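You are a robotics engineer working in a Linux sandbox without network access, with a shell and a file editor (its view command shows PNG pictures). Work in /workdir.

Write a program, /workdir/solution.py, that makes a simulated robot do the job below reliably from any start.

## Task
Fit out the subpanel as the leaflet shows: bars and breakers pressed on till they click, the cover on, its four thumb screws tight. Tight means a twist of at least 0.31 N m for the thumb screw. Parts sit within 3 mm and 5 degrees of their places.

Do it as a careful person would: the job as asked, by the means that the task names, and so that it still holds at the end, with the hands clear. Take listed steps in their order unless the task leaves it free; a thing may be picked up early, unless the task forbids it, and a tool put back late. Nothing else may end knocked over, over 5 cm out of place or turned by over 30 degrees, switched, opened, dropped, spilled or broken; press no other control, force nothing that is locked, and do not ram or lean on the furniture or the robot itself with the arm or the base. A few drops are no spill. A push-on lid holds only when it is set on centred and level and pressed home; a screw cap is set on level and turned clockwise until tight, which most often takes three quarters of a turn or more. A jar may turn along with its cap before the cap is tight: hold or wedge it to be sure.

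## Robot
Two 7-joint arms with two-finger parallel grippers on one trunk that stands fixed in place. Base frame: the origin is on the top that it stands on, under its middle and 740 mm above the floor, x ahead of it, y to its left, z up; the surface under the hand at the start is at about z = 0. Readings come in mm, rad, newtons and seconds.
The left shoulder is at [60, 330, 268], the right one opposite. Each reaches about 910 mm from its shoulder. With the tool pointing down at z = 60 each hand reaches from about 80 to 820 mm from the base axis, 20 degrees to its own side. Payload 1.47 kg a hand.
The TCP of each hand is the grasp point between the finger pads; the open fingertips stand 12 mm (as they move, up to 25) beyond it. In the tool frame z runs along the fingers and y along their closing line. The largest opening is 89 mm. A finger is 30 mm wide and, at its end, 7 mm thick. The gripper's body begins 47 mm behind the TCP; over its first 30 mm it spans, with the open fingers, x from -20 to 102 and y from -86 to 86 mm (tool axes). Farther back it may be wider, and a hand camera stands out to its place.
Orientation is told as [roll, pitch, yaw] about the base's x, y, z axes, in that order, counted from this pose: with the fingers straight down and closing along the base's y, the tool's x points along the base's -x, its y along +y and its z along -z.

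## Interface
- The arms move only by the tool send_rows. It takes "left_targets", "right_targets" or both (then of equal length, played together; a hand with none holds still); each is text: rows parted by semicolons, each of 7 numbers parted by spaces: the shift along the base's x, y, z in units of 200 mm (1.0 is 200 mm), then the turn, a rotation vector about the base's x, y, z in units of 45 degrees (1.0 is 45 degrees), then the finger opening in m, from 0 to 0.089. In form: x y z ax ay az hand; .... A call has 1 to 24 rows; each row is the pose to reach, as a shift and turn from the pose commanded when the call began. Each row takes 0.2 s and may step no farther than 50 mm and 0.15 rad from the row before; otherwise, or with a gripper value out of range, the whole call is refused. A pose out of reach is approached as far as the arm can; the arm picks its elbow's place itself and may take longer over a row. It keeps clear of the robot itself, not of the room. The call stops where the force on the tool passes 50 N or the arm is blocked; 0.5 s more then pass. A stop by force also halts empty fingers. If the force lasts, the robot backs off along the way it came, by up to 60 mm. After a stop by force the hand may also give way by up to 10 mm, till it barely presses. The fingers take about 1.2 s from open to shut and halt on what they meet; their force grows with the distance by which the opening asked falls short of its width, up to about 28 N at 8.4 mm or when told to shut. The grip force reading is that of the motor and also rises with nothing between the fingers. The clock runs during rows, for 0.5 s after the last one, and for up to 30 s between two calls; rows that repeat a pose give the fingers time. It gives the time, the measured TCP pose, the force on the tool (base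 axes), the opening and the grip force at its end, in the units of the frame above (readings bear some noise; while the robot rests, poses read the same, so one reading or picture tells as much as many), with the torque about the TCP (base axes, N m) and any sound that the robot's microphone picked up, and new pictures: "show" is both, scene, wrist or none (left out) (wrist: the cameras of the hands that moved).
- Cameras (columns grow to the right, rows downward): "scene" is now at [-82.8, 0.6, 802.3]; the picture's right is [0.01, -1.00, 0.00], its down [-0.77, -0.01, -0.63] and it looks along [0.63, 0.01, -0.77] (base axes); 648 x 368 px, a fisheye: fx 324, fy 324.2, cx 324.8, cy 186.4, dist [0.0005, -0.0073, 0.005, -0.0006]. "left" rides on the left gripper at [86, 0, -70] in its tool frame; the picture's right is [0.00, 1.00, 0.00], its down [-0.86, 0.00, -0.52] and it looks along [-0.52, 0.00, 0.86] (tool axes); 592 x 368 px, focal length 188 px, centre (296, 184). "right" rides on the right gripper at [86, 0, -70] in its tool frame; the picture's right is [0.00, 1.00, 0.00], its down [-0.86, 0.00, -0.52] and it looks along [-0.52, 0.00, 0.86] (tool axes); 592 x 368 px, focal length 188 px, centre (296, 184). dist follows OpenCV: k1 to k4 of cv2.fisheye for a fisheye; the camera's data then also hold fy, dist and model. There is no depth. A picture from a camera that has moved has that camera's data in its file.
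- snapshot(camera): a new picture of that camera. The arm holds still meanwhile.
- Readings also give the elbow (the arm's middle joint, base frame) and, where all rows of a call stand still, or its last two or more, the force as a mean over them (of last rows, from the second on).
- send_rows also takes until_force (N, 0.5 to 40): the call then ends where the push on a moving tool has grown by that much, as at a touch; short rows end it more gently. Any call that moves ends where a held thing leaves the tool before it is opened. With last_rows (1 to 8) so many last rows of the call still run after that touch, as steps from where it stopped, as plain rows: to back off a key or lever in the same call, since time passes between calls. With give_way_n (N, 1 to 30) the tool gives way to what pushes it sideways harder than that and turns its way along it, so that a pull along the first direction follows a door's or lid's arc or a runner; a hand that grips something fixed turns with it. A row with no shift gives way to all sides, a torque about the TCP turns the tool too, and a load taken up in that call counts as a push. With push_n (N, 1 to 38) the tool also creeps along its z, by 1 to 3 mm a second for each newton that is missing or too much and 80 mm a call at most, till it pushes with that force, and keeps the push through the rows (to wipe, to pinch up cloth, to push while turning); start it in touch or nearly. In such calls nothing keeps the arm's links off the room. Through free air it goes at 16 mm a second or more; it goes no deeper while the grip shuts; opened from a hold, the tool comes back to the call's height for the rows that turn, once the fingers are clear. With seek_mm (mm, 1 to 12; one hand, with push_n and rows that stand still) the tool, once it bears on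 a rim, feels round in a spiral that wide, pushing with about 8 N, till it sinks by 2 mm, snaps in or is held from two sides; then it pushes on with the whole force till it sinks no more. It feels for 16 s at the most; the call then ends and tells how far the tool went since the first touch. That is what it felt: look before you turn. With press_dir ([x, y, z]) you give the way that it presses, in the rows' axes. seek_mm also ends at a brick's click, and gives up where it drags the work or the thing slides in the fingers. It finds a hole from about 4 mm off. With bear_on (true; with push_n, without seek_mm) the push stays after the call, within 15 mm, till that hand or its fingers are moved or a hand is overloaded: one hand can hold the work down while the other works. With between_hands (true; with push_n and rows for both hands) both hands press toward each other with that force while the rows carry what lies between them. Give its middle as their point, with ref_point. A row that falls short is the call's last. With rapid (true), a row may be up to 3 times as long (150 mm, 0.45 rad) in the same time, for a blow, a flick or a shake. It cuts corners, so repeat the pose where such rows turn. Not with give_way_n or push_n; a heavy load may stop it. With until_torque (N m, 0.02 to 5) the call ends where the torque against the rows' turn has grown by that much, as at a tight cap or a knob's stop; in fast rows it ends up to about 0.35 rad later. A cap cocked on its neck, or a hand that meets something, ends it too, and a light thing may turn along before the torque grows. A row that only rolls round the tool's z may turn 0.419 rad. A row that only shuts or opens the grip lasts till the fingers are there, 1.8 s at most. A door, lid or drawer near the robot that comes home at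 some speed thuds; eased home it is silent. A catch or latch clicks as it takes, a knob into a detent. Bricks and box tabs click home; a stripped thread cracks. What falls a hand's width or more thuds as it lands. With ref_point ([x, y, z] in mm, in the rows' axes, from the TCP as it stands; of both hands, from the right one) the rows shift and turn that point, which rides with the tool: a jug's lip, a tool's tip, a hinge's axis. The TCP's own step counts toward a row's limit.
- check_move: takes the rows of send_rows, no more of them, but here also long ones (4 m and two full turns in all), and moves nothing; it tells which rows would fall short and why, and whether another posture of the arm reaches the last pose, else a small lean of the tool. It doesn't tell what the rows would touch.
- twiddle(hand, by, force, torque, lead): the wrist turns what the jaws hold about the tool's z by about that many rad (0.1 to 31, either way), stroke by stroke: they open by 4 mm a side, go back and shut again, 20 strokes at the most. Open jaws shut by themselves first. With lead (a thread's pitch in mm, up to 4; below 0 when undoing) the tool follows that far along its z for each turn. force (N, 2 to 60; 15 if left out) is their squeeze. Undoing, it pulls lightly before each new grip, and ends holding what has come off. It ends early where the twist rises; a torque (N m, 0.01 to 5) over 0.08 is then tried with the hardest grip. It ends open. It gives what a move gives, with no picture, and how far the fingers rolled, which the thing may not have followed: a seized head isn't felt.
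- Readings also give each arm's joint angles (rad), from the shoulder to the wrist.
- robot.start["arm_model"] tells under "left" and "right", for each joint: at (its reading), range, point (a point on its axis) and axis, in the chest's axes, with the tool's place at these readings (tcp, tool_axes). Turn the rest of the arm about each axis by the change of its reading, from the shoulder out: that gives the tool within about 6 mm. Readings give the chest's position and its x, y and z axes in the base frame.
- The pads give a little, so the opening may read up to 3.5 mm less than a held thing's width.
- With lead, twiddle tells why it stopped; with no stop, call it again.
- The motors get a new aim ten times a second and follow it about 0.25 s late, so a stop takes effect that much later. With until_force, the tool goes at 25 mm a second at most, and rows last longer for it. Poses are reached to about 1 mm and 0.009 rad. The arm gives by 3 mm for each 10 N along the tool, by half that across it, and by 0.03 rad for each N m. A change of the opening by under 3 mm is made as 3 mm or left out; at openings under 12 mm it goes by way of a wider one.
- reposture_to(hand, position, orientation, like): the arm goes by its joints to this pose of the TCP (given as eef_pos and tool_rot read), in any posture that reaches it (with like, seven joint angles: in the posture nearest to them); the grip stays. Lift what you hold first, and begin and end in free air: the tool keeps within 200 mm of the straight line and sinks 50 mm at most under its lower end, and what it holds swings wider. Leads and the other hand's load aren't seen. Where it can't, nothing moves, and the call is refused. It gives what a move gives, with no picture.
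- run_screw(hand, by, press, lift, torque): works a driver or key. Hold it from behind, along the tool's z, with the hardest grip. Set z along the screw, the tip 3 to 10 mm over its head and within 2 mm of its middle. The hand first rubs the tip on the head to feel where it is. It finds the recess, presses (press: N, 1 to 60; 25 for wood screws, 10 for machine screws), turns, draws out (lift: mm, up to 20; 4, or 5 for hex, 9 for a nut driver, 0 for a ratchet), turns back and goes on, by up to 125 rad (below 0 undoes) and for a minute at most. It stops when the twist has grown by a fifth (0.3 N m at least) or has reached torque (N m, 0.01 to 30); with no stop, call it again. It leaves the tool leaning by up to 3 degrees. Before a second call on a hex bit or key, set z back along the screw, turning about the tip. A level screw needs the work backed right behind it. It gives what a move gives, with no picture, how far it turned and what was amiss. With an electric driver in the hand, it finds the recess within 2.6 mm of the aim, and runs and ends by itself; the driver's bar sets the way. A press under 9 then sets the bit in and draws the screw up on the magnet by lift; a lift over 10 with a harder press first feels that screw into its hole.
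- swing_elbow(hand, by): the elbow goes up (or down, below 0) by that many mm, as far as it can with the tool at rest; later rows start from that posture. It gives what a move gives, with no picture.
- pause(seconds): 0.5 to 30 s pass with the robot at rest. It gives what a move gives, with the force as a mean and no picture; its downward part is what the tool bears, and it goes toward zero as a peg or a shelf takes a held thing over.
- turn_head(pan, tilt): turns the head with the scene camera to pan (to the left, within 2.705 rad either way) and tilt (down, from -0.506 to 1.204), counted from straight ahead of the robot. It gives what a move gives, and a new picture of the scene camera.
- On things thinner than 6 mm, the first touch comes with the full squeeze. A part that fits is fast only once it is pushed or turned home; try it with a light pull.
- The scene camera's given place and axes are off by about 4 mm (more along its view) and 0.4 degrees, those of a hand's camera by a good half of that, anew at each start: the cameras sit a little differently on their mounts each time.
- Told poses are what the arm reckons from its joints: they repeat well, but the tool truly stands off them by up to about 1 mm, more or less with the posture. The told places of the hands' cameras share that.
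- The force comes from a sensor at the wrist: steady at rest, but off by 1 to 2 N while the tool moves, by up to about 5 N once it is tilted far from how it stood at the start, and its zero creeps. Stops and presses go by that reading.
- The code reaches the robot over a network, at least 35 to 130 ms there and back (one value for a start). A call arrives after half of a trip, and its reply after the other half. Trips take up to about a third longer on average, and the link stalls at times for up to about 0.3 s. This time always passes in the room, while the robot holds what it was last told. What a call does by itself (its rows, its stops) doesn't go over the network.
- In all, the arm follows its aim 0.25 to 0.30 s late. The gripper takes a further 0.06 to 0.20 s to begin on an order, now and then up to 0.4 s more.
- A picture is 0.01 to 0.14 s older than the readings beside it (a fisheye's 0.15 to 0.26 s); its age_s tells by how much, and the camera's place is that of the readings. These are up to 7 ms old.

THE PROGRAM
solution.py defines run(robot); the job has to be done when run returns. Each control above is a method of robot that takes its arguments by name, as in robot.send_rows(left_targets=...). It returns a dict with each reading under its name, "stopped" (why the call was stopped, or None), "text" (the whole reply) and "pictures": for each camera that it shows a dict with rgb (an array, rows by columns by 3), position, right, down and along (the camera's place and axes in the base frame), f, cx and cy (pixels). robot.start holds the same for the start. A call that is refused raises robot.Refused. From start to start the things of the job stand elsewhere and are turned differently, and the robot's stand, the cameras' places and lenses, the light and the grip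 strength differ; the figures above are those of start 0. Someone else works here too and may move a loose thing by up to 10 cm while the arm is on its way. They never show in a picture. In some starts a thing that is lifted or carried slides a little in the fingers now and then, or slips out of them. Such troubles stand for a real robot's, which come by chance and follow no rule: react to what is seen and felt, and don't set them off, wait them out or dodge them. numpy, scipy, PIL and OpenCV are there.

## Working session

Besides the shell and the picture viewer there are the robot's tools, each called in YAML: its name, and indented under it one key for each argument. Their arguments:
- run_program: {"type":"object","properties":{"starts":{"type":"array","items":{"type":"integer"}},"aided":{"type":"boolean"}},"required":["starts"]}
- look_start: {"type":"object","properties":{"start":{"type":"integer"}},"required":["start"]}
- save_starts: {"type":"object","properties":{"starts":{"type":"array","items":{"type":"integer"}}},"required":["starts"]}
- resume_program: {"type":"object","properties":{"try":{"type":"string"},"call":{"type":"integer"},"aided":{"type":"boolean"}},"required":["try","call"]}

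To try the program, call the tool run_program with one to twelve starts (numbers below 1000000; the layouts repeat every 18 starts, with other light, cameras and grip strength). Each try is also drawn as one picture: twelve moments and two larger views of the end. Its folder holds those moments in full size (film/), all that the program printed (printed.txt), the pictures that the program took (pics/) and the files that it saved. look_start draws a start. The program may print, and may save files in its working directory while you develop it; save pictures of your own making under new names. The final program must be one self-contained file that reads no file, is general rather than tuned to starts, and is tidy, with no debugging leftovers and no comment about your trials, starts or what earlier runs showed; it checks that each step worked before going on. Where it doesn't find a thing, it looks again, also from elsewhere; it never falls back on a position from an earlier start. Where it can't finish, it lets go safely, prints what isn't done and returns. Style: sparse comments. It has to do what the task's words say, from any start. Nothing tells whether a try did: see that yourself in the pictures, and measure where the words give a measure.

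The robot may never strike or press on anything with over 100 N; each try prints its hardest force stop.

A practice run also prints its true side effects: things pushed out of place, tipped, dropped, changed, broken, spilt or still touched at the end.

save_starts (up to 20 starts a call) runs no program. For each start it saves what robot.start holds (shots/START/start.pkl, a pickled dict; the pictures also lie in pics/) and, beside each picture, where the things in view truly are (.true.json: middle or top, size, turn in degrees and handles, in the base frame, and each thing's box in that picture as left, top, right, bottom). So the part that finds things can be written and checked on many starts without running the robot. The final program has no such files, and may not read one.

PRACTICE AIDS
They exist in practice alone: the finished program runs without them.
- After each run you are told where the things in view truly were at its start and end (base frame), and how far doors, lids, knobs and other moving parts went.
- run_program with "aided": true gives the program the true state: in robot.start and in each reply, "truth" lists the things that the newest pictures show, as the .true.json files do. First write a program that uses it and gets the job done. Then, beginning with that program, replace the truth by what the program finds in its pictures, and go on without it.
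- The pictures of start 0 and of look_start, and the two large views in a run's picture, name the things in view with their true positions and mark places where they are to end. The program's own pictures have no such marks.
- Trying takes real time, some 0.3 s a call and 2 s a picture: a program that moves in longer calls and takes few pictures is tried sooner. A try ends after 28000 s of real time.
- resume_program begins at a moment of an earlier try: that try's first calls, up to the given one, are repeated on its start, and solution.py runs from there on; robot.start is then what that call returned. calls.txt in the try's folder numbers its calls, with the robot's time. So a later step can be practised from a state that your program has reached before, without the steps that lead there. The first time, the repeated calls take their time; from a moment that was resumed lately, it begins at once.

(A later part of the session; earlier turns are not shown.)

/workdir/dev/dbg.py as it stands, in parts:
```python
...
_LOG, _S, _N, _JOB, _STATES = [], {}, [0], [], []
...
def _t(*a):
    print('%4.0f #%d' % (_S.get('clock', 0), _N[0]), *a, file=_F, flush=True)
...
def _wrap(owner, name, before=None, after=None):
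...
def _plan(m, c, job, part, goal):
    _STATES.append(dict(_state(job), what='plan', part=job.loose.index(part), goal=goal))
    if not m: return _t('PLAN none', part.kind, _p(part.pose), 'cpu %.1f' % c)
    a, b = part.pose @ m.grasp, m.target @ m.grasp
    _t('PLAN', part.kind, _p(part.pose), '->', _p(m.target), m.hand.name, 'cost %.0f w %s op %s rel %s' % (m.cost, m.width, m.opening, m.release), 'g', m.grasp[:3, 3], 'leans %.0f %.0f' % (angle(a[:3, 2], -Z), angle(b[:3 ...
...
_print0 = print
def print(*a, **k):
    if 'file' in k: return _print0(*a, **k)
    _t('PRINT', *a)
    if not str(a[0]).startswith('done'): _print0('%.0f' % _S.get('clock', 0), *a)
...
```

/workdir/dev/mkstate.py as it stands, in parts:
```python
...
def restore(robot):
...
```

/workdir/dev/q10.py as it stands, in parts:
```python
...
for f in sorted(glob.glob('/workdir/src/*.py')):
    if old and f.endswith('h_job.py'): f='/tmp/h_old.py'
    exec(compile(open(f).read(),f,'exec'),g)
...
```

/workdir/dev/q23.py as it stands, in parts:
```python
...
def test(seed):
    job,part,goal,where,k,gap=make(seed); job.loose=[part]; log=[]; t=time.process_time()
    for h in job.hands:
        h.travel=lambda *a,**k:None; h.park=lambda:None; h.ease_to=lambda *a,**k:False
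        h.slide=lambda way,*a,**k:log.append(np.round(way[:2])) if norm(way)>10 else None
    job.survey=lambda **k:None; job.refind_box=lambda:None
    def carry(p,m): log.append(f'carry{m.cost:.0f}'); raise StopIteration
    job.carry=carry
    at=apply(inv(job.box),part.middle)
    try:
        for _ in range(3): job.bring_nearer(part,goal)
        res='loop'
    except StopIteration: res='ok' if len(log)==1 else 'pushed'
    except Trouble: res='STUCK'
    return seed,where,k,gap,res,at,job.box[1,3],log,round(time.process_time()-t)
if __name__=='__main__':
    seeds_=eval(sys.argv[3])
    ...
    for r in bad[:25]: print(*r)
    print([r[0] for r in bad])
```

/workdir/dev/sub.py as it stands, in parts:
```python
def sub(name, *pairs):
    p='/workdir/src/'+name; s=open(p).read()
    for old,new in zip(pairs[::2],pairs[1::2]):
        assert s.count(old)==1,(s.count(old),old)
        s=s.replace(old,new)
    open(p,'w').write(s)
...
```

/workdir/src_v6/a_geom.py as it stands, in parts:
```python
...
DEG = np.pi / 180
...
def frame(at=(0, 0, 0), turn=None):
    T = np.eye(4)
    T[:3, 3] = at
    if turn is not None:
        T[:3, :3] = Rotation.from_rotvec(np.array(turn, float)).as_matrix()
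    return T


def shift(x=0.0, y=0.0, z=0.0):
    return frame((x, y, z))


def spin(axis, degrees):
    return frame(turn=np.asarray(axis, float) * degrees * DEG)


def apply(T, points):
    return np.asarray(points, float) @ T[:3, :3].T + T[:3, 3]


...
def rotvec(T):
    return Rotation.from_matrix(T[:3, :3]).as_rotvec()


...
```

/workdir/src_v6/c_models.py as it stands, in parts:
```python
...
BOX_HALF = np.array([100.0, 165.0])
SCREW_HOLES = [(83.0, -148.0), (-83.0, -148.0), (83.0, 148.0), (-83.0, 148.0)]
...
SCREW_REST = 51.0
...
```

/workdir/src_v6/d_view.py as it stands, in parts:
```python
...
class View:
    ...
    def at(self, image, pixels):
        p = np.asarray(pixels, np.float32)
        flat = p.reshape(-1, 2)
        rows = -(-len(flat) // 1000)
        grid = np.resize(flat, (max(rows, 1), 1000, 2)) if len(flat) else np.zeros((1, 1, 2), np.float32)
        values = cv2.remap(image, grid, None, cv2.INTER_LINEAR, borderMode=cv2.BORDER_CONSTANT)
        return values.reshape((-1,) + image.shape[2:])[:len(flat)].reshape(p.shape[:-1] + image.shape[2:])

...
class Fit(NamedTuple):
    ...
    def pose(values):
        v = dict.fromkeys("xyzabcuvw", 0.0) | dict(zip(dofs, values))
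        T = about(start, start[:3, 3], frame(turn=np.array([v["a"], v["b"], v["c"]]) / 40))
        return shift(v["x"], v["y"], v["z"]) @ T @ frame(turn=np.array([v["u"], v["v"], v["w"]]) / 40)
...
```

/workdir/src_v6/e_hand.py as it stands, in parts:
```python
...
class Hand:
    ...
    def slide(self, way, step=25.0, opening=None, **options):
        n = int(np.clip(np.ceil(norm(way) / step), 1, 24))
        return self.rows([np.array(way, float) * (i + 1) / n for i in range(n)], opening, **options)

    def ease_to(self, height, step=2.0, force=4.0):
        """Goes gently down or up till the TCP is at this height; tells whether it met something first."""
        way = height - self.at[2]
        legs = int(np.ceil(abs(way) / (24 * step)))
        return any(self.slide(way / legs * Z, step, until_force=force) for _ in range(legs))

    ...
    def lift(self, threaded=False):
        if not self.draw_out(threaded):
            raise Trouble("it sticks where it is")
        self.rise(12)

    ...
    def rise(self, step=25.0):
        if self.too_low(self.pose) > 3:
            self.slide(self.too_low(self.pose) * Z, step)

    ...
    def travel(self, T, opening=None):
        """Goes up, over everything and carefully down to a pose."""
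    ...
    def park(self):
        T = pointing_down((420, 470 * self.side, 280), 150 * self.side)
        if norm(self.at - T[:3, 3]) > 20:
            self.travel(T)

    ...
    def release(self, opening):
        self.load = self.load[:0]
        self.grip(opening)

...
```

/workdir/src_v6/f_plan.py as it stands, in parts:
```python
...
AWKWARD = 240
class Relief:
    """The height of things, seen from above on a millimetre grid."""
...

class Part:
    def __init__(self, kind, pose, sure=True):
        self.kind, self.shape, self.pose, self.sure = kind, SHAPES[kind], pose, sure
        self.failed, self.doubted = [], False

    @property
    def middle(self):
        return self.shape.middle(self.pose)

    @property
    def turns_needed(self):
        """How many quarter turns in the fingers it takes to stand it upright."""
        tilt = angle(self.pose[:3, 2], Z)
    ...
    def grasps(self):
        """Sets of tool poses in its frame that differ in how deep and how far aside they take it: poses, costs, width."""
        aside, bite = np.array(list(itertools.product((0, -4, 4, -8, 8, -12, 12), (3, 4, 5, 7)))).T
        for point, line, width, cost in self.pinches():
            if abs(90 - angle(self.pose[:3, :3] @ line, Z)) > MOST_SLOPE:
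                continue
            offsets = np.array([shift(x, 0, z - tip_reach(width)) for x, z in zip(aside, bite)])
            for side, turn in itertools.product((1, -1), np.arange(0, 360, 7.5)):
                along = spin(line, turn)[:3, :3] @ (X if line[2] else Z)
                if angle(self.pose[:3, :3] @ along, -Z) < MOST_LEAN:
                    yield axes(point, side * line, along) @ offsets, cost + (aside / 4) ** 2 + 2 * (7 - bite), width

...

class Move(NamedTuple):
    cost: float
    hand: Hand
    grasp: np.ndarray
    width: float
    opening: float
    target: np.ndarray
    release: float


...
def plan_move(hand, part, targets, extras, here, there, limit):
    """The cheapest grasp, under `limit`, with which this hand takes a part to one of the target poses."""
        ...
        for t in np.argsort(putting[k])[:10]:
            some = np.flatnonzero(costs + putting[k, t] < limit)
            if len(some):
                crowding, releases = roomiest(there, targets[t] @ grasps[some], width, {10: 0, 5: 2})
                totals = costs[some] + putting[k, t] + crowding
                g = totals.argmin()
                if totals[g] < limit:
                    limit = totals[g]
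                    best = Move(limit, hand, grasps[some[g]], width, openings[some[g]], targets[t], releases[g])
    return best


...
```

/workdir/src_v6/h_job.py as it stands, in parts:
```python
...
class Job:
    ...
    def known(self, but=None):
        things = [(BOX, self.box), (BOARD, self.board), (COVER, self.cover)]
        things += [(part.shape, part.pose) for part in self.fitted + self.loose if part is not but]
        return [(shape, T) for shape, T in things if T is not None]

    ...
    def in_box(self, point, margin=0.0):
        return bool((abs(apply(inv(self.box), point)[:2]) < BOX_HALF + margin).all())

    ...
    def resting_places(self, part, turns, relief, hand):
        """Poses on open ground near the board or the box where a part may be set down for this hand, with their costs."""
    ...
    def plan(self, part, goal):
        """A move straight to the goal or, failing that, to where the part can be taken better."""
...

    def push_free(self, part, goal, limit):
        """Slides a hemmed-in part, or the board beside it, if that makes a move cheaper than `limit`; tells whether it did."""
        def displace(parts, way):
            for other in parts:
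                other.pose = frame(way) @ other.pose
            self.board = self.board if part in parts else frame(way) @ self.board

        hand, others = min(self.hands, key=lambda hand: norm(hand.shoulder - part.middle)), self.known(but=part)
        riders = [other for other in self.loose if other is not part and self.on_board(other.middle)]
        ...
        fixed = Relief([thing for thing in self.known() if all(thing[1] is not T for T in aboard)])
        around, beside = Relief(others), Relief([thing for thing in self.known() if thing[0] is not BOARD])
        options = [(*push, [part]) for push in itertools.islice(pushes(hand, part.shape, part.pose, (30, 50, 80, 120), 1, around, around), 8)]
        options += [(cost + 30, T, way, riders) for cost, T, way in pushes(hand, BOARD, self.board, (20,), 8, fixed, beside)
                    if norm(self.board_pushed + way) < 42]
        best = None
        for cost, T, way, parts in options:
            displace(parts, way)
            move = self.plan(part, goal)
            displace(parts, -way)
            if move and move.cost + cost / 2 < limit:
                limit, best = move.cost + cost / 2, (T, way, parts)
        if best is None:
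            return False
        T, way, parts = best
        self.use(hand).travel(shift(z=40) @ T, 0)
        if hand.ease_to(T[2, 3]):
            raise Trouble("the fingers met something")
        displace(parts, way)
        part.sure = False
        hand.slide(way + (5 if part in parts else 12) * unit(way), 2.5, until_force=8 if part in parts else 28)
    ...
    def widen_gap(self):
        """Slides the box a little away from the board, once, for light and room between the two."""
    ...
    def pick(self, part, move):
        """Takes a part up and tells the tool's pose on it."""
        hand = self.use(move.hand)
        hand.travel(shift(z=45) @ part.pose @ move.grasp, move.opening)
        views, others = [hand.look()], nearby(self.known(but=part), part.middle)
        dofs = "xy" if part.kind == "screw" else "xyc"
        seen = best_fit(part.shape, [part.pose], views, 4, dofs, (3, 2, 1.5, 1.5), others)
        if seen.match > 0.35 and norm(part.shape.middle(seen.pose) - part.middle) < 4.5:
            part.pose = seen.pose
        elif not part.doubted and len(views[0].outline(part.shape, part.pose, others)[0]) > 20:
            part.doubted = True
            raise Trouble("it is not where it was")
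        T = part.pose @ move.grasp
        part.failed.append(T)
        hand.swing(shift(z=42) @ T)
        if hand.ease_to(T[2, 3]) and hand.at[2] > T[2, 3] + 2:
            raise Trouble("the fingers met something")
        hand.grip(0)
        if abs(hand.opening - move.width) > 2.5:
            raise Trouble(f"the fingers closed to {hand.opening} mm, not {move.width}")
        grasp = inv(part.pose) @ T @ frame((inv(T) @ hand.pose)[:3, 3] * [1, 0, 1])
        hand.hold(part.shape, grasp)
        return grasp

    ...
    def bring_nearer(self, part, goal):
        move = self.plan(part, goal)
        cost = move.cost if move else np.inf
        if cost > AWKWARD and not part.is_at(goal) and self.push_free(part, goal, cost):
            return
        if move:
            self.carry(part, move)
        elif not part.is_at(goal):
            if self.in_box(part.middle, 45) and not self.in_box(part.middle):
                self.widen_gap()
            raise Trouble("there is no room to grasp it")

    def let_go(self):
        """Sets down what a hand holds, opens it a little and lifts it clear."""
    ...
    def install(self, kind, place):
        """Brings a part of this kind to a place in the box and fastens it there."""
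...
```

```bash
cd /workdir && grep -n "def in_hand" -A32 src/g_find.py; cat src/b_shape.py | sed -n 1,115p; cat dev/z3.py | cut -c1-200 | head -40; cat dev/build.sh
```

```text
425:def in_hand(kind, grasp, view, may_turn):
426-    """The tool's pose on a held part, as the picture shows it; the part can only slide down or turn between the pads."""
427-    line = view.tool[:3, 1]
428-    room = axes(apply(view.tool, (tip_reach(view.opening) - 4) * Z), line, line * line[2] - Z)
429-    shape, views, start = SHAPES[kind], [view.within(room)], inv(room) @ view.tool @ inv(grasp)
430-    dofs, turns = ("yxz", [0]) if kind == "screw" or not may_turn else ("yxzb", [0, -10, 10])
431-
432-    def merit(slide, turn):
433-        T = shift(z=slide) @ spin(Y, turn) @ start
434-        seen = fit(shape, T, views, dofs, (3, 2, 1.5, 1.5), hold=[20, 8, 1 if slide else 8, 4][:len(dofs)])
435-        aside, across, down = (seen.pose @ inv(start))[:3, 3]
436-        return seen.match - 0.02 * (aside ** 2 + across ** 2 + min(abs(down), 3)) - 0.08 * bool(turn), shift(y=-across) @ seen.pose
437-    best, pose = max((merit(slide, turn) for slide, turn in itertools.product((0, 3, 5, 7), turns)), key=lambda pair: pair[0])
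438-    return inv(room @ pose) @ view.tool if best > 0.3 else grasp


# ---------------------------------------------------------------- shapes

class Shape:
    """Convex solids and drawn lines, with points along their edges."""

    def __init__(self, step=3.0):
        self.step = step
        self.solids = []
        self.hulls = []
        self.balls = np.zeros((0, 4))
        self.rows = np.zeros((0, 17))

    def line(self, a, b, one=Z, other=Z, sharp=True, dark=(0, 0, 0), weight=1.0):
        """An edge between two faces; `dark` points to its darker side, where that is known."""
        a, b = np.array(a, float), np.array(b, float)
        n = max(1, int(norm(b - a) / self.step + 0.37))
        points = a + (np.arange(n)[:, None] + 0.5) / n * (b - a)
        rest = np.concatenate([unit(b - a), one, other, dark, [sharp, weight]])
        self.rows = np.vstack([self.rows, np.hstack([points, np.tile(rest, (n, 1))])])

    def hole(self, x, y, z, radius, sides=12, weight=1.0, normal=Z):
        ring = np.column_stack([circle(x, y, radius / np.cos(np.pi / sides), sides), np.full(sides, z)])
        for a, b in zip(ring, np.roll(ring, -1, 0)):
            self.line(a, b, normal, normal, dark=unit([x, y, z] - (a + b) / 2), weight=weight)

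    def prism(self, outline, z0, z1, smooth=False, place=np.eye(4), edges="top side foot", weight=1.0):
        outline = np.array(outline, float)
        low = apply(place, np.column_stack([outline, np.full(len(outline), z0)]))
        high = apply(place, np.column_stack([outline, np.full(len(outline), z1)]))
        up = place[:3, 2]
        sides = unit(np.cross(np.roll(low, -1, 0) - low, up))
        normals = np.vstack([sides, up, -up])
        self.solids.append((normals, (normals * np.vstack([low, high[:1], low[:1]])).sum(1)))
        self.hulls.append(np.vstack([low, high]))
        middle = self.hulls[-1].mean(0)
        self.balls = np.vstack([self.balls, [*middle, np.linalg.norm(self.hulls[-1] - middle, axis=1).max()]])
        for i, side in enumerate(sides):
            j = (i + 1) % len(sides)
            if "top" in edges:
                self.line(high[i], high[j], side, up, weight=weight)
            if "foot" in edges:
                self.line(low[i], low[j], side, -up, weight=weight)
            if "side" in edges:
                self.line(low[j], high[j], side, sides[j], sharp=not smooth, weight=weight)

    def block(self, low, high, **more):
        (x0, y0, z0), (x1, y1, z1) = low, high
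        self.prism([(x0, y0), (x1, y0), (x1, y1), (x0, y1)], z0, z1, **more)

    def rod(self, x, y, radius, z0, z1, sides=16, **more):
        self.prism(circle(x, y, radius * (1 + (np.pi / sides) ** 2 / 3), sides), z0, z1, smooth=True, **more)

    def holds(self, points, margin=0.0):
        return np.any([(points @ normals.T < offsets + margin).all(1) for normals, offsets in self.solids], 0)

    def hides(self, eye, points, margin=0.0):
        """Which points lie behind or inside a solid, seen from `eye`; all in the shape's frame."""
        hidden = np.zeros(len(points), bool)
        far = np.linalg.norm(eye - points, axis=1)
        rays = (eye - points) / far[:, None]
        to_eye = eye - self.balls[:, :3]
        passing = (to_eye ** 2).sum(1) - (rays @ to_eye.T) ** 2 < (self.balls[:, 3] + margin) ** 2
        for k in np.flatnonzero(passing.any(0)):
            (normals, offsets), some = self.solids[k], passing[:, k]
            rate = rays[some] @ normals.T
            t = (offsets + margin - points[some] @ normals.T) / np.where(rate == 0, 1e-12, rate)
            hidden[some] |= np.where(rate < 0, t, 0).max(1).clip(0) < np.minimum(np.where(rate >= 0, t, 1e9).min(1), far[some])
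        return hidden

    def seen(self, eye):
        """The edge points that show from `eye`."""
        rays = unit(eye - self.rows[:, :3])
        one, other = (rays * self.rows[:, 6:9]).sum(1), (rays * self.rows[:, 9:12]).sum(1)
        shown = (one * other < 0) | ((one > 0.05) & (other > 0.05) & (self.rows[:, 15] > 0))
        index = np.flatnonzero(shown)
        return index[~self.hides(eye, self.rows[index, :3] + 0.3 * rays[index], -0.15)]

    @cached_property
    def points(self):
        return np.vstack(self.hulls)

    @cached_property
    def skin(self):
        """Points spread evenly over the outside, their normals, and which of them are on the third solid."""
        step, rows = np.ptp(self.points, axis=0).prod() ** (1 / 3) / 6.5, []
        for k, ((normals, offsets), hull) in enumerate(zip(self.solids, self.hulls)):
            low, high = hull.min(0), hull.max(0)
            for normal, offset in zip(normals, offsets):
                counts = np.where(abs(normal) > 0.99, 1, np.ceil((high - low) / step)).astype(int)
                points = low + (np.indices(counts).reshape(3, -1).T + 0.5) / counts * (high - low)
                points = points[(abs(offset - points @ normal) < step / 2) | (abs(normal).max() > 0.99)]
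                points += np.outer(offset - points @ normal, normal)
                points = points[(points @ normals.T < offsets + 0.01).all(1) & ~self.holds(points + 0.5 * normal)]
                rows += [(*point, *normal, k) for point in points]
        rows = np.array(rows)
        return rows[:, :3], rows[:, 3:6], (rows[:, 6] == 2).astype(int)

    @cached_property
    def centre(self):
        return (self.points.min(0) + self.points.max(0)) / 2

    def middle(self, T):
        return apply(T, self.centre)


def circle(x, y, radius, sides):
    a = np.arange(sides) * 2 * np.pi / sides
    return np.column_stack([x + radius * np.cos(a), y + radius * np.sin(a)])


def resting(shape, turn):
    """The shape turned that way and standing on z = 0."""
    return shift(z=-apply(turn, shape.points)[:, 2].min()) @ turn


def _run0(robot):
    job = Job(robot)
    hand = job.use(job.right) if False else job.right
    hand.asked = 0
    for turn in (0, 5, 10, 20, 40):
        if turn:
            hand.rows([STILL] * 5, yaw=turn)
        z = hand.at[2]
        stuck = hand.ease_to(z + 14, 1.5, 8)
        print("turn", turn, "stuck", stuck, hand.at[2] - z)
        if not stuck:
            break
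        hand.slide(-Z * 0.5)
#!/bin/bash
# build.sh [extra dev files]
cd /workdir; cat src/*.py "$@" > solution.py; python3 -m py_compile solution.py
```

```bash
cd /workdir && cat dev/sub.py && python3 - <<'E'
import sys; sys.path.insert(0,'dev')
from sub import sub
sub('f_plan.py',
'''class Part:
    def __init__(self, kind, pose, sure=True):
''','''class Part:
    slack = 2.5  # by how much the shut fingers may miss the width of a pinch

    def __init__(self, kind, pose, sure=True):
''',
'''                along = spin(line, turn)[:3, :3] @ (X if line[2] else Z)
''','''                along = spin(line, turn)[:3, :3] @ np.cross(line, X if abs(line[2]) > 0.9 else Z)
''',
'''class Move(NamedTuple):
    cost: float
    hand: Hand
    grasp: np.ndarray
    width: float
''','''class Askew(Part):
    """A lying screw that is pinched along any level line, only to be laid down again in the open."""

    slack = 12.0

    def pinches(self):
        for yaw in range(0, 180, 15):
            line = spin(Z, yaw)[:3, 0] @ self.pose[:3, :3]
            reach = (self.shape.points - self.shape.centre) @ line
            yield self.shape.centre + (reach.min() + reach.max()) / 2 * line, line, round(np.ptp(reach)), 0

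    def rests(self, turns):
        return [frame(turn=rotvec(self.pose))]


class Move(NamedTuple):
    cost: float
    hand: Hand
    grasp: np.ndarray
    width: float
    slack: float
''',
'''grasps[some[g]], width, openings''','''grasps[some[g]], width, part.slack, openings''')
sub('h_job.py',
'''        if abs(hand.opening - move.width) > 2.5:''','''        if abs(hand.opening - move.width) > move.slack:''',
'''    def push_free(self, part, goal, limit):''','''    def plan_askew(self, screw, limit):
        """A move that gets a lying screw into the open, however it has to be pinched for that."""
        here, askew, best = Relief(self.known(but=screw)), Askew(screw.kind, screw.pose), None
        askew.failed = screw.failed
        for hand in self.hands:
            targets, extras = self.resting_places(askew, 1, here, hand)
            extras = np.add(extras, 120 + 60 * (hand is not self.left))
            best = plan_move(hand, askew, np.array(targets), extras, here, here, best.cost if best else limit) or best
        return best

    def push_free(self, part, goal, limit):''',
'''        move = self.plan(part, goal)
        cost = move.cost if move else np.inf
        if cost > AWKWARD and''','''        move = self.plan(part, goal)
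        if part.kind == "screw" and part.turns_needed == 1 and (not move or move.cost > AWKWARD):
            move = self.plan_askew(part, move.cost if move else np.inf) or move
        cost = move.cost if move else np.inf
        if cost > AWKWARD and''',
'''            if self.in_box(part.middle, 45) and not self.in_box(part.middle):
                self.widen_gap()''','''            at, board = apply(inv(self.box), [part.middle, self.board[:3, 3]])
            if 0 < at[1] * np.sign(board[1]) - BOX_HALF[1] < 45:
                self.widen_gap()''')
E
python3 - <<'E'
s=open('/workdir/dev/q23.py').read()
s=s.replace("job.refind_box=lambda:None","job.refind_box=lambda:None\n    def wg():\n        if job.gap_widened: return\n        job.gap_widened=True; log.append('widen'); M=shift(y=-35); job.box=M@job.box; job.cover=None if job.cover is None else M@job.cover\n        for p in job.fitted: p.pose=M@p.pose\n    job.widen_gap=wg")
s=s.replace("log.append(f'carry{m.cost:.0f}')","log.append(f'carry{m.cost:.0f}'+'A'*(getattr(m,'slack',0)>3)+m.hand.name[0])")
s=s.replace("        for _ in range(3): job.bring_nearer(part,goal)\n        res='loop'","        for _ in range(3):\n            try: job.bring_nearer(part,goal)\n            except Trouble:\n                if not log or not isinstance(log[-1],str) or log[-1]!='widen': raise\n                log.append('-')\n        res='loop'")
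s=s.replace("    print([r[0] for r in bad])","    print([r[0] for r in bad])\n    if len(sys.argv)>5:\n        for r in R: print(*r)")
open('/workdir/dev/q23.py','w').write(s)
E
timeout 570 python3 dev/q23.py src screw "[8, 12, 16, 17, 26, 38, 41, 47, 49, 55, 63, 65, 70, 72, 73, 77, 80, 83, 85, 88]" 2 v
```

```text
def sub(name, *pairs):
    p='/workdir/src/'+name; s=open(p).read()
    for old,new in zip(pairs[::2],pairs[1::2]):
        assert s.count(old)==1,(s.count(old),old)
        s=s.replace(old,new)
    open(p,'w').write(s)
def between(name,a,b,new):
    p='/workdir/src/'+name; s=open(p).read()
    i=s.index(a); j=len(s) if b is None else s.index(b,i)
    open(p,'w').write(s[:i]+new+s[j:])
far {'ok': 3}
gap {'pushed': 2, 'ok': 5}
near {'ok': 10}
cpu [ 6.  14.5 29. ]
[]
8 far 1 0 ok [112.  -31.8  10. ] -20.0 ['carry131Al'] 6
12 near 0 0 ok [-116.3   66.8    9.9] -20.0 ['carry129Al'] 7
16 near 0 0 ok [-110.3  133.2   10. ] -20.0 ['carry130Al'] 7
17 near 2 0 ok [-111.4  -13.3   12.6] -20.0 ['carry140Al'] 5
26 near 0 3 ok [-115.1   32.9   10. ] 80.0 ['carry131Al'] 6
38 far 2 0 ok [117.8 100.   12.6] -120.0 ['carry131Al'] 5
41 far 0 0 ok [110.9  -6.6   9.9] -20.0 ['carry131Al'] 6
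47 near 1 0 ok [-117.8  -91.8   10. ] -120.0 ['carry126Al'] 7
49 gap 1 0 pushed [ 46.9 182.6   9.9] -155.0 ['widen', '-', 'carry87r'] 28
55 near 0 8 ok [-121.8   79.    10. ] 80.0 ['carry126Al'] 6
63 gap 0 0 ok [-38.2 178.   10. ] -70.0 ['carry155Al'] 7
65 near 1 3 ok [-116.9  -61.4   10. ] -120.0 ['carry127Al'] 7
70 gap 1 0 ok [-47.1 179.7  10. ] -20.0 ['carry165Al'] 7
72 gap 0 0 ok [ 23.5 174.8  10. ] 80.0 ['carry124Al'] 5
73 gap 1 0 pushed [ 82.6 178.6  10. ] 45.0 ['widen', '-', 'carry118Al'] 13
77 near 0 0 ok [-110.8  109.5   10. ] -120.0 ['carry123Al'] 6
80 near 0 0 ok [-111.5   39.    10. ] 80.0 ['carry280Ar'] 29
83 near 2 0 ok [-111.2  141.2   12.6] -20.0 ['carry140Al'] 6
85 gap 1 0 ok [  8.  177.2  10. ] -20.0 ['carry127Al'] 6
88 gap 2 0 ok [-70.7 182.2  12.6] -20.0 ['carry154Al'] 6
```

```bash
cd /workdir && cut -c1-200 dev/z1.py | head -50; echo ----; cut -c1-200 dev/z2.py | head -40; echo ----; cut -c1-160 dev/dbg.py | head -70; cut -c1-100 dev/state.py | head
```

```text
def _run0(robot):
    job = restore(robot)
    job.loose = []
    job.refind_box()
    try:
        job.install("screw", shift(*SCREW_HOLES[3], SCREW_REST))
        job.press_home()
    except Trouble as why:
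        print("FAILED", why)
    job.let_go()
    job.hand.park()
----


def _run0(robot):
    job = restore(robot)
    job.loose = []
    job.refind_box()
    job.use(job.left).travel(pointing_down((415, 28, 200), 180))
    job.shared["latched"] -= 1
    try:
        job.press_home()
    except Trouble as why:
        print("FAILED", why)
    job.let_go()
    job.hand.park()
----


import pickle as _pk, time as _time, sys as _sys, traceback as _tb
np.set_printoptions(precision=1, suppress=True, linewidth=200)
_LOG, _S, _N, _JOB, _STATES = [], {}, [0], [], []
_F = open('trace.txt', 'w')
def _t(*a):
    print('%4.0f #%d' % (_S.get('clock', 0), _N[0]), *a, file=_F, flush=True)
def _who(skip=2):
    names, f = [], _sys._getframe(skip)
    while f and len(names) < 5:
        n = f.f_code.co_name
        if not n.startswith(('_', '<')) and n not in ('call', 'rows', 'run', 'install', 'move', 'slide', 'carry'): names.append(n)
        f = f.f_back
    return '<'.join(names[:4])
def _p(T):
    return '%s tilt %.0f yaw %.1f' % (T[:3, 3], angle(T[:3, 2], Z), heading(T[:3, 0]))
def lean_and_yaw(T):
    lean = unit(np.cross(-Z, T[:3, 2])) * angle(-Z, T[:3, 2]) * DEG
    return lean, heading(-(frame(turn=-lean) @ T)[:3, 0])
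_call0 = Hand.call
def _call(self, control, **a):
    _N[0] += 1
    try: r = _call0(self, control, **a)
    except Trouble as e:
        _N[0] -= 1; _t('  REFUSED', control, e); raise
    _S.update(self.shared)
    if control != 'snapshot':
        lean, yaw = lean_and_yaw(self.pose)
        extra = [l[:200] for l in r['text'].splitlines() if not l.startswith(('clock', 'left_', 'right_', 'chest', 'head', 'truth', 'pictures', 'left joints', '
        extra = [e.replace('the force on the tool changed by as much as was asked', 'TOUCH')[:(60 if 'TOUCH' in e or 'as much as' in e else 200)] for e in extra
        _t('    .', self.name[0], _who(), self.at, 'ln', (lean[:2] / DEG).round(), 'yaw %.0f' % yaw, 'F', self.force, *(['T', (1000 * np.array(self.shared[self.
    return r
Hand.call = _call
_look0 = Hand.look
def _look(self):
    v = _look0(self)
    picture = self.shared['pictures'][self.name]
    _LOG.append(dict(picture, tool=self.pose, opening=self.opening, cam=self.name, lens=self.lens.copy(), gain=self.gain.copy(), tag=_who(), truth=self.shared.g
    _t('   look', len(_LOG) - 1, self.name[0], _who())
    return v
Hand.look = _look
def _wrap(owner, name, before=None, after=None):
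    f0 = owner[name] if isinstance(owner, dict) else getattr(owner, name)
    def _f(*a, **k):
        if before: before(*a, **k)
        c = _time.process_time()
        r = f0(*a, **k)
        if after: after(r, _time.process_time() - c, *a, **k)
        return r
    owner.__setitem__(name, _f) if isinstance(owner, dict) else setattr(owner, name, _f)
def _state(job):
    return dict(call=_N[0], box=job.box, board=job.board, cover=job.cover, hand=job.hand.name, lens=[h.lens.copy() for h in job.hands], gain=[h.gain.copy() for 
                loose=[(p.kind, p.pose, p.sure, list(p.failed)) for p in job.loose], fitted=[(p.kind, p.pose) for p in job.fitted])
def _plan(m, c, job, part, goal):
    _STATES.append(dict(_state(job), what='plan', part=job.loose.index(part), goal=goal))
    if not m: return _t('PLAN none', part.kind, _p(part.pose), 'cpu %.1f' % c)
    a, b = part.pose @ m.grasp, m.target @ m.grasp
    _t('PLAN', part.kind, _p(part.pose), '->', _p(m.target), m.hand.name, 'cost %.0f w %s op %s rel %s' % (m.cost, m.width, m.opening, m.release), 'g', m.grasp[
_wrap(Job, 'plan', after=_plan)
_wrap(Job, 'install', before=lambda job, kind, place: (_JOB.append(job), _STATES.append(dict(_state(job), what='install ' + kind)), _t('INSTALL', kind, place[:3
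_wrap(Job, 'install_cover', before=lambda job: (_STATES.append(dict(_state(job), what='cover')), _t('INSTALL cover')))
_wrap(Job, 'survey', after=lambda r, c, job, keep=None: (_t('SURVEY cpu %.0f board' % c, _p(job.board)), [_t('   ', p.kind, _p(p.pose)) for p in job.loose]))
_wrap(Job, 'calibrate', after=lambda r, c, job, h: _t('CAL', h.name, _p(job.box), (h.lens / LENS_DOUBT)))
_wrap(Job, 'inspect', after=lambda r, c, job, kind, point, guess=None: _t('INSPECT', kind, point, '->', r and _p(r.pose), 'cpu %.0f' % c))
_wrap(Job, 'hunt', before=lambda job, kind, point: _t('HUNT', kind))
_wrap(Job, 'push_free', before=lambda job, part, goal, limit: _t('PUSH', part.kind))
_wrap(Job, 'let_go', before=lambda job: _t('LET GO'))
_wrap(Job, 'locate_cover', after=lambda r, c, job, g: _t('COVER', r is not None and _p(r)))
_wrap(Job, 'cover_in_hand', after=lambda r, c, job, g: _t('  cover_in_hand d', (inv(r) - inv(g))[:3, 3], 'turn', rotvec(inv(r) @ g) / DEG))


import base64 as _b64
def restore(robot):
    job = Job(robot); _S.update(job.shared)
    s = _pk.loads(_b64.b64decode(b'gASVHA4AAAAAAAB9lCiMBGNhbGyUTa0CjANib3iUjBZudW1weS5fY29yZS5tdWx0a
    job.box, job.board, job.cover = s['box'], s['board'], s['cover']
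    job.board_home = job.board[:3, 3]
    for h, lens, gain in zip(job.hands, s['lens'], s['gain']):
        h.lens[:], h.gain[:], h.asked = lens, gain, h.opening
```

```bash
cd /workdir && cut -c1-220 dev/dbg.py | sed -n 71,110p; cut -c1-160 dev/state.py | sed -n 11,30p; ls dev | tr '\n' ' '; sed -n 720,790p runs/046_start1042/calls.txt | awk '{printf "%s:%s:%s ", $1,$2,substr($4,1,4)}'
```

```text
_fit0 = fit
def fit(shape, start, views, *a, **k):
    r = _fit0(shape, start, views, *a, **k)
    n = _sys._getframe(1).f_code.co_name
    if n in ('sighted', 'track_box', 'tighten', 'pick_cover', 'locate_cover', 'calibrate', 'press_home', 'put_cover', 'check'):
        _t('  fit', n, 'd', (r.pose - start)[:3, 3], 'turn', rotvec(r.pose @ inv(start)) / DEG, 'm %.2f' % r.match)
    return r
_best0 = best_fit
def best_fit(shape, guesses, *a, **k):
    r = _best0(shape, guesses, *a, **k)
    if _sys._getframe(1).f_code.co_name in ('pick', 'track_box'):
        _t('  fit', _sys._getframe(1).f_code.co_name, 'd', (r.pose - guesses[0])[:3, 3], 'turn', rotvec(r.pose @ inv(guesses[0])) / DEG, 'm %.2f' % r.match)
    return r
_wrap(globals(), 'in_hand', before=lambda kind, grasp, view, turn: _STATES.append(dict(what='in_hand', kind=kind, grasp=grasp, turn=turn, look=len(_LOG) - 1)), after=lambda r, c, kind, grasp, view, turn: _t('  in_hand d'
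_wrap(globals(), 'find_parts', after=lambda r, c, kind, count, views, *a: count == 1 and _t('  found', kind, len(views), [('%.2f' % f.match, _p(f.pose)) for f in r], 'cpu %.0f' % c))
_wrap(globals(), 'find_tumbled', after=lambda r, c, kind, *a: _t('  tumbled', kind, [('%.2f' % f.match, _p(f.pose)) for f in r], 'cpu %.0f' % c))
_wrap(Job, 'inspect', before=lambda job, kind, point, guess=None: _STATES.append(dict(_state(job), what='inspect', kind=kind, point=point, guess=guess, look=len(_LOG))))
_print0 = print
def print(*a, **k):
    if 'file' in k: return _print0(*a, **k)
    _t('PRINT', *a)
    if not str(a[0]).startswith('done'): _print0('%.0f' % _S.get('clock', 0), *a)
_run0 = run
def run(robot):
    try: _run0(robot)
    except Exception:
        _t(_tb.format_exc()); _print0(_tb.format_exc()[-900:])
    finally:
        _t('END'); _print0('end', _S.get('clock'), 'calls', _N[0], 'pics', len(_LOG), 'cpu %.0f' % _time.process_time())
        for l in _LOG: l['rgb'] = cv2.imencode('.png', l['rgb'])[1]
        _pk.dump(_LOG, open('log.pkl', 'wb')); _pk.dump(_STATES, open('states.pkl', 'wb'))
    job.hand = job.left if s['hand'] == 'left' else job.right
    job.fitted = [Part(k, T) for k, T in s['fitted']]
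    for k, T, sure, failed in s['loose']:
        job.loose.append(Part(k, T)); job.loose[-1].sure = sure
    job.shared['latched'] = sum(p.kind != 'screw' for p in job.fitted)
    return job
a.py ba.py base.py build.sh c1.py c2.py c3.py c4.py c5.py c6.py c7.py crop.py data.py dbg.py drop.py e1.py e2.py e3.py e4.py e5.py e6.py g1.py k1.py k2.py k3.py k4.py l1.py leaf.py lens0.pkl m1.py m2.py m3.py meas.py mkb.py mks.py mkstate.py mksurv.py mkt.py mont.py ortho.py p1.py p2.py p3.py p4.py p5.py p6.py p7.py p8.py q1.py q10.py q11.py q12.py q13.py q14.py q15.py q16.py q17.py q18.py q19.py q2.py q20.py q21.py q22.py q23.py q3.py q4.py q5.py q6.py q7.py q8.py q9.py s1.py s2.py sag.py sg.py solution_046.py state.py sub.py sum.py t1.py t10.py t11.py t2.py t3.py t4.py t5.py t6.py t7.py t8.py t9.py tg.py tr.sh tri.py truth.py tum.py u1.py u2.py u3.py u4.py u5.py u6.py u7.py util.py v1.py v2.py v3.py w1.py w10.py w11.py w12.py w13.py w14.py w15.py w16.py w2.py w3.py w4.py w5.py w6.py w7.py w8.py w9.py x1.py x2.py x3.py x4.py x5.py x6.py x7.py y1.py y2.py y3.py y4.py y5.py y6.py y7.py y8.py z1.py z2.py z3.py 720:1604.8:repo 721:1604.8:snap 722:1609.7:repo 723:1609.8:snap 724:1622.0:repo 725:1622.0:snap 726:1624.9:repo 727:1626.9:send 728:1628.5:send 729:1633.2:send 730:1637.8:send 731:1638.6:send 732:1639.8:send 733:1641.2:repo 734:1643.2:send 735:1643.3:snap 736:1645.3:repo 737:1645.3:snap 738:1647.6:repo 739:1647.6:snap 740:1650.2:repo 741:1650.2:snap 742:1656.3:repo 743:1656.4:snap 744:1659.5:repo 745:1659.5:snap 746:1677.8:repo 747:1677.9:snap 748:1680.2:repo 749:1680.2:snap 750:1682.8:repo 751:1682.8:snap 752:1702.6:repo 753:1702.6:snap 754:1704.9:repo 755:1705.0:snap 756:1707.5:repo 757:1707.6:snap 758:1713.5:repo 759:1713.6:snap 760:1716.7:repo 761:1716.8:snap 762:1734.3:repo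 763:1734.4:snap 764:1736.7:repo 765:1736.8:snap 766:1739.3:repo 767:1739.3:snap 768:1762.1:repo 769:1762.2:snap 770:1764.4:repo 771:1764.5:snap 772:1767.1:repo 773:1767.1:snap 774:1773.0:repo 775:1773.1:snap 776:1776.2:repo 777:1776.3:snap 778:1794.5:repo 779:1794.5:snap 780:1797.7:repo 781:1797.7:snap 782:1801.0:repo 783:1801.1:snap 784:1805.7:repo 785:1805.7:snap 786:1808.8:repo 787:1808.9:snap 788:1823.1:repo 789:1823.2:snap 790:1826.2:repo 
```

```bash
cd /workdir && python3 - <<'E'
s=open('dev/dbg.py').read()
s=s.replace("_wrap(Job, 'install', before","if hasattr(Job, 'plan_askew'): _wrap(Job, 'plan_askew', after=lambda m, c, job, part, limit: (_t('ASKEW'), _plan(m, c, job, part, part.pose)))\n_wrap(Job, 'install', before",1)
open('dev/dbg.py','w').write(s)
E
dev/build.sh dev/dbg.py; cat dev/mkstate.py | cut -c1-200; cat dev/tr.sh
```

```text
"""mkstate.py run call -> dev/state.py : restore(job) from the last recorded state at or before that call"""
import pickle,sys,base64
S=[s for s in pickle.load(open('runs/%s/states.pkl'%sys.argv[1],'rb')) if s.get('call',1e9)<=int(sys.argv[2])][-1]
print(S['call'],S['what'],S['hand'],len(S['loose']),len(S['fitted']))
open('dev/state.py','w').write('''

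import base64 as _b64
def restore(robot):
    job = Job(robot); _S.update(job.shared)
    s = _pk.loads(_b64.b64decode(%r))
    job.box, job.board, job.cover = s['box'], s['board'], s['cover']
    job.board_home = job.board[:3, 3]
    for h, lens, gain in zip(job.hands, s['lens'], s['gain']):
        h.lens[:], h.gain[:], h.asked = lens, gain, h.opening
    job.hand = job.left if s['hand'] == 'left' else job.right
    job.fitted = [Part(k, T) for k, T in s['fitted']]
    for k, T, sure, failed in s['loose']:
        job.loose.append(Part(k, T)); job.loose[-1].sure = sure
    job.shared['latched'] = sum(p.kind != 'screw' for p in job.fitted)
    return job
''' % base64.b64encode(pickle.dumps(S)))
#!/bin/bash
# tr.sh run t0 t1 [all]
f=/workdir/runs/$1/trace.txt
if [ "$4" = all ]; then awk -v a=$2 -v b=$3 '$1>=a && $1<=b' $f
elif [ "$4" = top ]; then awk -v a=$2 -v b=$3 '$1>=a && $1<=b' $f | grep -v '^ *[0-9]* #[0-9]*     \.' | grep -v ' look '
else awk -v a=$2 -v b=$3 '$1>=a && $1<=b' $f | grep -v 'follow<\|settle_at<'; fi | sed 's/hardest press of base, trunk or arm so far: [0-9]* N//; s/stopped in row \([0-9]*\) ([a-z]* hand): /@\1 /; s/; the commanded.*//; s/<carry//; s/slide<lower/lower/; s/  */ /g; s/-0\.\([] ]\)/0\1/g; s/\.\([] ]\)/\1/g' | cut -c1-190
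```

run_program:
  starts: [1042]
  aided: true

```text
start 1042: the program ran to its end; ended at 2162 s after 843 calls; force stops 0; side effects: none; picture: runs/047_start1042/film.png
truly, at the start (base frame, mm): dead front cover middle [501.0, -557.0, 37.0], turned -108.0 degrees; double breaker middle [424.0, 292.0, 51.0], turned 87.0 degrees; plug-on breaker middle [529.0, 91.0, 51.0], turned 87.0 degrees; plug-on breaker middle [540.0, 306.0, 51.0], turned 87.0 degrees; plug-on breaker middle [414.0, 96.0, 51.0], turned 87.0 degrees; plug-on breaker middle [532.0, 144.0, 51.0], turned 87.0 degrees; plug-on breaker middle [418.0, 159.0, 51.0], turned 87.0 degrees; plug-on breaker middle [537.0, 252.0, 51.0], turned 87.0 degrees; plug-on breaker middle [535.0, 198.0, 51.0], turned 87.0 degrees; plug-on breaker middle [421.0, 222.0, 51.0], turned 87.0 degrees; neutral bar middle [704.0, 185.0, 6.0], turned 93.0 degrees; ground bar middle [652.0, 60.0, 23.0], turned -95.0 degrees; thumb screw middle [615.0, 104.0, 21.0], turned 87.0 degrees; thumb screw middle [618.0, 164.0, 21.0], turned 87.0 degrees; thumb screw middle [621.0, 224.0, 21.0], turned 87.0 degrees; thumb screw middle [624.0, 372.0, 12.0], turned -15.0 degrees
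truly, at the end (base frame, mm): dead front cover middle [498.0, -120.0, 74.0], turned -90.0 degrees; double breaker middle [498.0, -221.0, 47.0], turned 90.0 degrees; plug-on breaker middle [498.0, -183.0, 47.0], turned 90.0 degrees; plug-on breaker middle [498.0, -158.0, 47.0], turned 90.0 degrees; plug-on breaker middle [498.0, -133.0, 47.0], turned 90.0 degrees; plug-on breaker middle [498.0, -107.0, 47.0], turned 90.0 degrees; plug-on breaker middle [498.0, -82.0, 47.0], turned 90.0 degrees; plug-on breaker middle [498.0, -6.0, 47.0], turned 90.0 degrees; plug-on breaker middle [498.0, -31.0, 47.0], turned 90.0 degrees; plug-on breaker middle [498.0, -56.0, 47.0], turned 90.0 degrees; thumb screw middle [581.0, -268.0, 62.0], turned 65.0 degrees; thumb screw middle [415.0, -268.0, 62.0], turned -28.0 degrees; thumb screw middle [581.0, 28.0, 62.0], turned -59.0 degrees; thumb screw middle [415.0, 28.0, 62.0], turned -176.0 degrees; cover rest middle [505.0, -458.0, 10.0], turned 106.0 degrees; breaker board middle [515.0, 199.0, 9.0], turned 89.0 degrees
270 silver: it does not go into its place; trying again
436 white: it slipped out of the fingers; trying again
end 2162.0 calls 843 pics 113 cpu 108
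```

```bash
cd /workdir && dev/tr.sh 047_start1042 60 330 top | cut -c1-200 | grep -v "^[0-9 ]*#[0-9]* \(red\|blue\|white\|green\)" | tail -50; grep -n "INSTALL screw" runs/047_start1042/trace.txt
```

```text
 68 #42 found silver 2 [('0.72', '[698.6 185 5.9] tilt 90 yaw 172.4')] cpu 1
 68 #42 INSPECT silver [704.7 185.2 5.9] -> [698.6 185 5.9] tilt 90 yaw 172.4 cpu 1
 68 #42 PLAN none silver [698.6 185 5.9] tilt 90 yaw 172.4 cpu 2.8
 68 #42 PUSH silver
 68 #42 PLAN none silver [698.6 185 5.9] tilt 90 yaw 172.4 cpu 2.7
 68 #42 PLAN silver [698.6 185 5.9] tilt 90 yaw 172.4 -> [409.2 394.3 45.8] tilt 90 yaw 165.0 left cost 348 w 12 op 24 rel 22 g [-25.2 17.7 5.8] leans 30 60 cpu 1.4
 105 #58 found green 4 [('0.68', '[412.3 289.8 17.7] tilt 0 yaw -2.0')] cpu 1
 105 #58 found copper 4 [('0.84', '[644.2 61.3 15.1] tilt 19 yaw 3.8')] cpu 2
 105 #58 SURVEY cpu 6 board [516.3 198.9 0 ] tilt 0 yaw -1.2
 105 #58 silver [698.6 185 5.9] tilt 90 yaw 172.4
 105 #58 screw [604.9 107.8 6.7] tilt 0 yaw -1.7
 105 #58 screw [606 167.3 6.7] tilt 0 yaw -0.5
 105 #58 screw [607.2 227 6.7] tilt 0 yaw 0.8
 105 #58 screw [622.1 359 10.9] tilt 89 yaw 73.2
 105 #58 copper [644.2 61.3 15.1] tilt 19 yaw 3.8
 116 #62 found silver 2 [('0.74', '[698.5 185.1 5.9] tilt 90 yaw -175.6')] cpu 1
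 116 #62 INSPECT silver [704.4 185.4 5.9] -> [698.5 185.1 5.9] tilt 90 yaw -175.6 cpu 1
 116 #62 PLAN silver [698.5 185.1 5.9] tilt 90 yaw -175.6 -> [414.8 393.3 45.8] tilt 90 yaw 165.0 left cost 359 w 12 op 18 rel 22 g [-24.4 17.2 5.8] leans 30 60 cpu 1.4
 116 #62 PUSH silver
 116 #62 PLAN silver [696.7 215.1 5.9] tilt 90 yaw -175.6 -> [416.3 393.1 45.8] tilt 90 yaw 180.0 left cost 403 w 12 op 18 rel 22 g [-24.1 3.4 5.8] leans 38 52 cpu 1.9
 116 #62 PLAN silver [700.2 155.2 5.9] tilt 90 yaw -175.6 -> [414.8 393.3 45.8] tilt 90 yaw 165.0 left cost 350 w 12 op 18 rel 22 g [-25.2 17.7 5.8] leans 30 60 cpu 1.4
 116 #62 PLAN silver [695.6 235 5.9] tilt 90 yaw -175.6 -> [470.7 437.4 5.9] tilt 90 yaw 15.0 left cost 416 w 12 op 18 rel 22 g [-23.1 -39 5.8] leans 8 8 cpu 2.1
 116 #62 PLAN silver [701.3 135.2 5.9] tilt 90 yaw -175.6 -> [414.8 393.3 45.8] tilt 90 yaw 165.0 left cost 351 w 12 op 18 rel 22 g [-25.2 34.7 5.8] leans 30 60 cpu 1.3
 116 #62 PLAN none silver [693.8 265 5.9] tilt 90 yaw -175.6 cpu 2.9
 116 #62 PLAN silver [703.1 105.3 5.9] tilt 90 yaw -175.6 -> [414.8 393.3 45.8] tilt 90 yaw 165.0 left cost 358 w 12 op 24 rel 22 g [-25.2 17.7 5.8] leans 30 60 cpu 1.3
 116 #62 PLAN silver [691.5 304.9 5.9] tilt 90 yaw -175.6 -> [474.8 444.6 5.9] tilt 90 yaw -75.0 left cost 378 w 12 op 24 rel 22 g [-22.2 38 5.8] leans 0 0 cpu 2.0
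 116 #62 PLAN silver [698.5 185.1 5.9] tilt 90 yaw -175.6 -> [414.4 373.4 45.8] tilt 90 yaw 165.0 left cost 357 w 12 op 18 rel 22 g [-24.4 17.2 5.8] leans 30 60 cpu 1.3
 116 #62 PLAN silver [698.5 185.1 5.9] tilt 90 yaw -175.6 -> [414.8 393.7 45.8] tilt 90 yaw 165.0 left cost 352 w 12 op 24 rel 22 g [-25.2 34.7 5.8] leans 30 60 cpu 1.4
 146 #67 fit pick d [-0.1 -0.7 0 ] turn [0 0 -0.2] m 0.77
 166 #77 in_hand d [0.3 0 0.1] turn [0 0 0] m 0.79
 180 #87 found silver 2 [('0.71', '[415.7 393.9 45.8] tilt 90 yaw 163.9')] cpu 1
 180 #87 INSPECT silver [416.3 398.9 45.8] -> [415.7 393.9 45.8] tilt 90 yaw 163.9 cpu 1
 180 #87 PLAN silver [415.7 393.9 45.8] tilt 90 yaw 163.9 -> [427.2 -74.8 29.6] tilt 0 yaw -0.1 left cost 33 w 12 op 24 rel 17 g [ 0 7.9 22.7] leans 52 37 cpu 1.6
 190 #92 fit pick d [-0.6 0 0 ] turn [0 0 0.6] m 0.68
 208 #101 in_hand d [-0.2 0 -0.2] turn [0 0.2 0 ] m 0.51
 247 #111 in_hand d [-0.2 0 -0.1] turn [ 0 0 0] m 0.42
 248 #113 in_hand d [-0.1 0 -0.1] turn [0 0 0] m 0.35
 270 #125 PRINT silver: it does not go into its place; trying again
 270 #125 LET GO
 279 #132 found silver 2 [('0.71', '[415.3 394.3 45.8] tilt 90 yaw 162.2')] cpu 1
 279 #132 INSPECT silver [416.6 399.6 45.8] -> [415.3 394.3 45.8] tilt 90 yaw 162.2 cpu 1
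 279 #132 PLAN silver [415.3 394.3 45.8] tilt 90 yaw 162.2 -> [427 -76.1 29.6] tilt 0 yaw -0.1 left cost 53 w 12 op 24 rel 17 g [ 0 7.9 22.7] leans 52 37 cpu 1.7
 290 #137 fit pick d [-0.1 2.2 0 ] turn [0 0 -0.1] m 0.66
 309 #146 in_hand d [-1 0 2.3] turn [0 -0.1 0 ] m 0.75
 323 #156 found silver 2 [('0.86', '[427.7 -75.6 30.9] tilt 5 yaw 0.2')] cpu 1
 323 #156 INSPECT silver [426.9 -75.8 35.4] -> [427.7 -75.6 30.9] tilt 5 yaw 0.2 cpu 1
663: 954 #503 INSTALL screw [  83. -148.   51.]
767:1279 #595 INSTALL screw [ -83. -148.   51.]
867:1590 #683 INSTALL screw [ 83. 148.  51.]
946:1858 #753 INSTALL screw [-83. 148.  51.]
```

```bash
cd /workdir && python3 dev/mkstate.py 047_start1042 503 && cat > dev/z4.py <<'E'


def _lay(job, part, at, lean):
    here = Relief(job.known(but=part))
    T0 = job.box @ frame(at) @ frame(turn=np.array(lean, float) * DEG)
    targets = np.array([T0 @ spin(Z, yaw) for yaw in range(0, 360, 15)])
    best = None
    for hand in job.hands:
        best = plan_move(hand, part, targets, 0, here, here, best.cost if best else np.inf) or best
    if best is None:
        _print0('cannot lay', at); return False
    grasp = job.pick(part, best)
    hand = best.hand
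    hand.lift(True)
    hand.travel(shift(z=30) @ best.target @ grasp)
    hand.ease_to((best.target @ grasp)[2, 3], 2)
    hand.release(45)
    hand.slide((0, 0, 40))
    hand.rise()
    part.pose, part.sure, part.failed = shift(z=4) @ best.target, False, []
    return True


def _run0(robot):
    job = restore(robot)
    job.tighten = lambda part: None
    place = shift(*SCREW_HOLES[2], SCREW_REST)
    job.install("screw", place)
    for at, lean in CASES:
        part = job.fitted.pop(); part.sure = True; job.loose = [part]
        _t('CASE', at, lean)
        t = _S['clock']
        try:
            if _lay(job, part, at, lean):
                job.missing = lambda kind: (kind == 'screw') * (1 - len(job.loose))
                job.install("screw", place)
            else:
                job.fitted.append(job.loose.pop())
            _print0('case', at, lean, 'took %.0f' % (_S['clock'] - t))
        except Trouble as why:
            _print0("FAILED", at, why); break
    job.let_go()
    job.hand.park()
E
cat > dev/z5.py <<'E'
CASES = [((116, 100, 2), (12, -3, 0)), ((116, -20, 2), (-12, -3, 0)), ((-116, 90, 2), (12, 3, 0)), ((-116, -60, 2), (-12, 5, 0)),
         ((116, 60, 2), (10, -8, 0)), ((-116, 20, 2), (10, -6, 0)), ((20, -182, 2), (-3, 12, 0)), ((0, 181, 2), (3, -12, 0))]
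E
dev/build.sh dev/dbg.py dev/state.py dev/z4.py dev/z5.py
```

```text
503 inspect right 3 11
```

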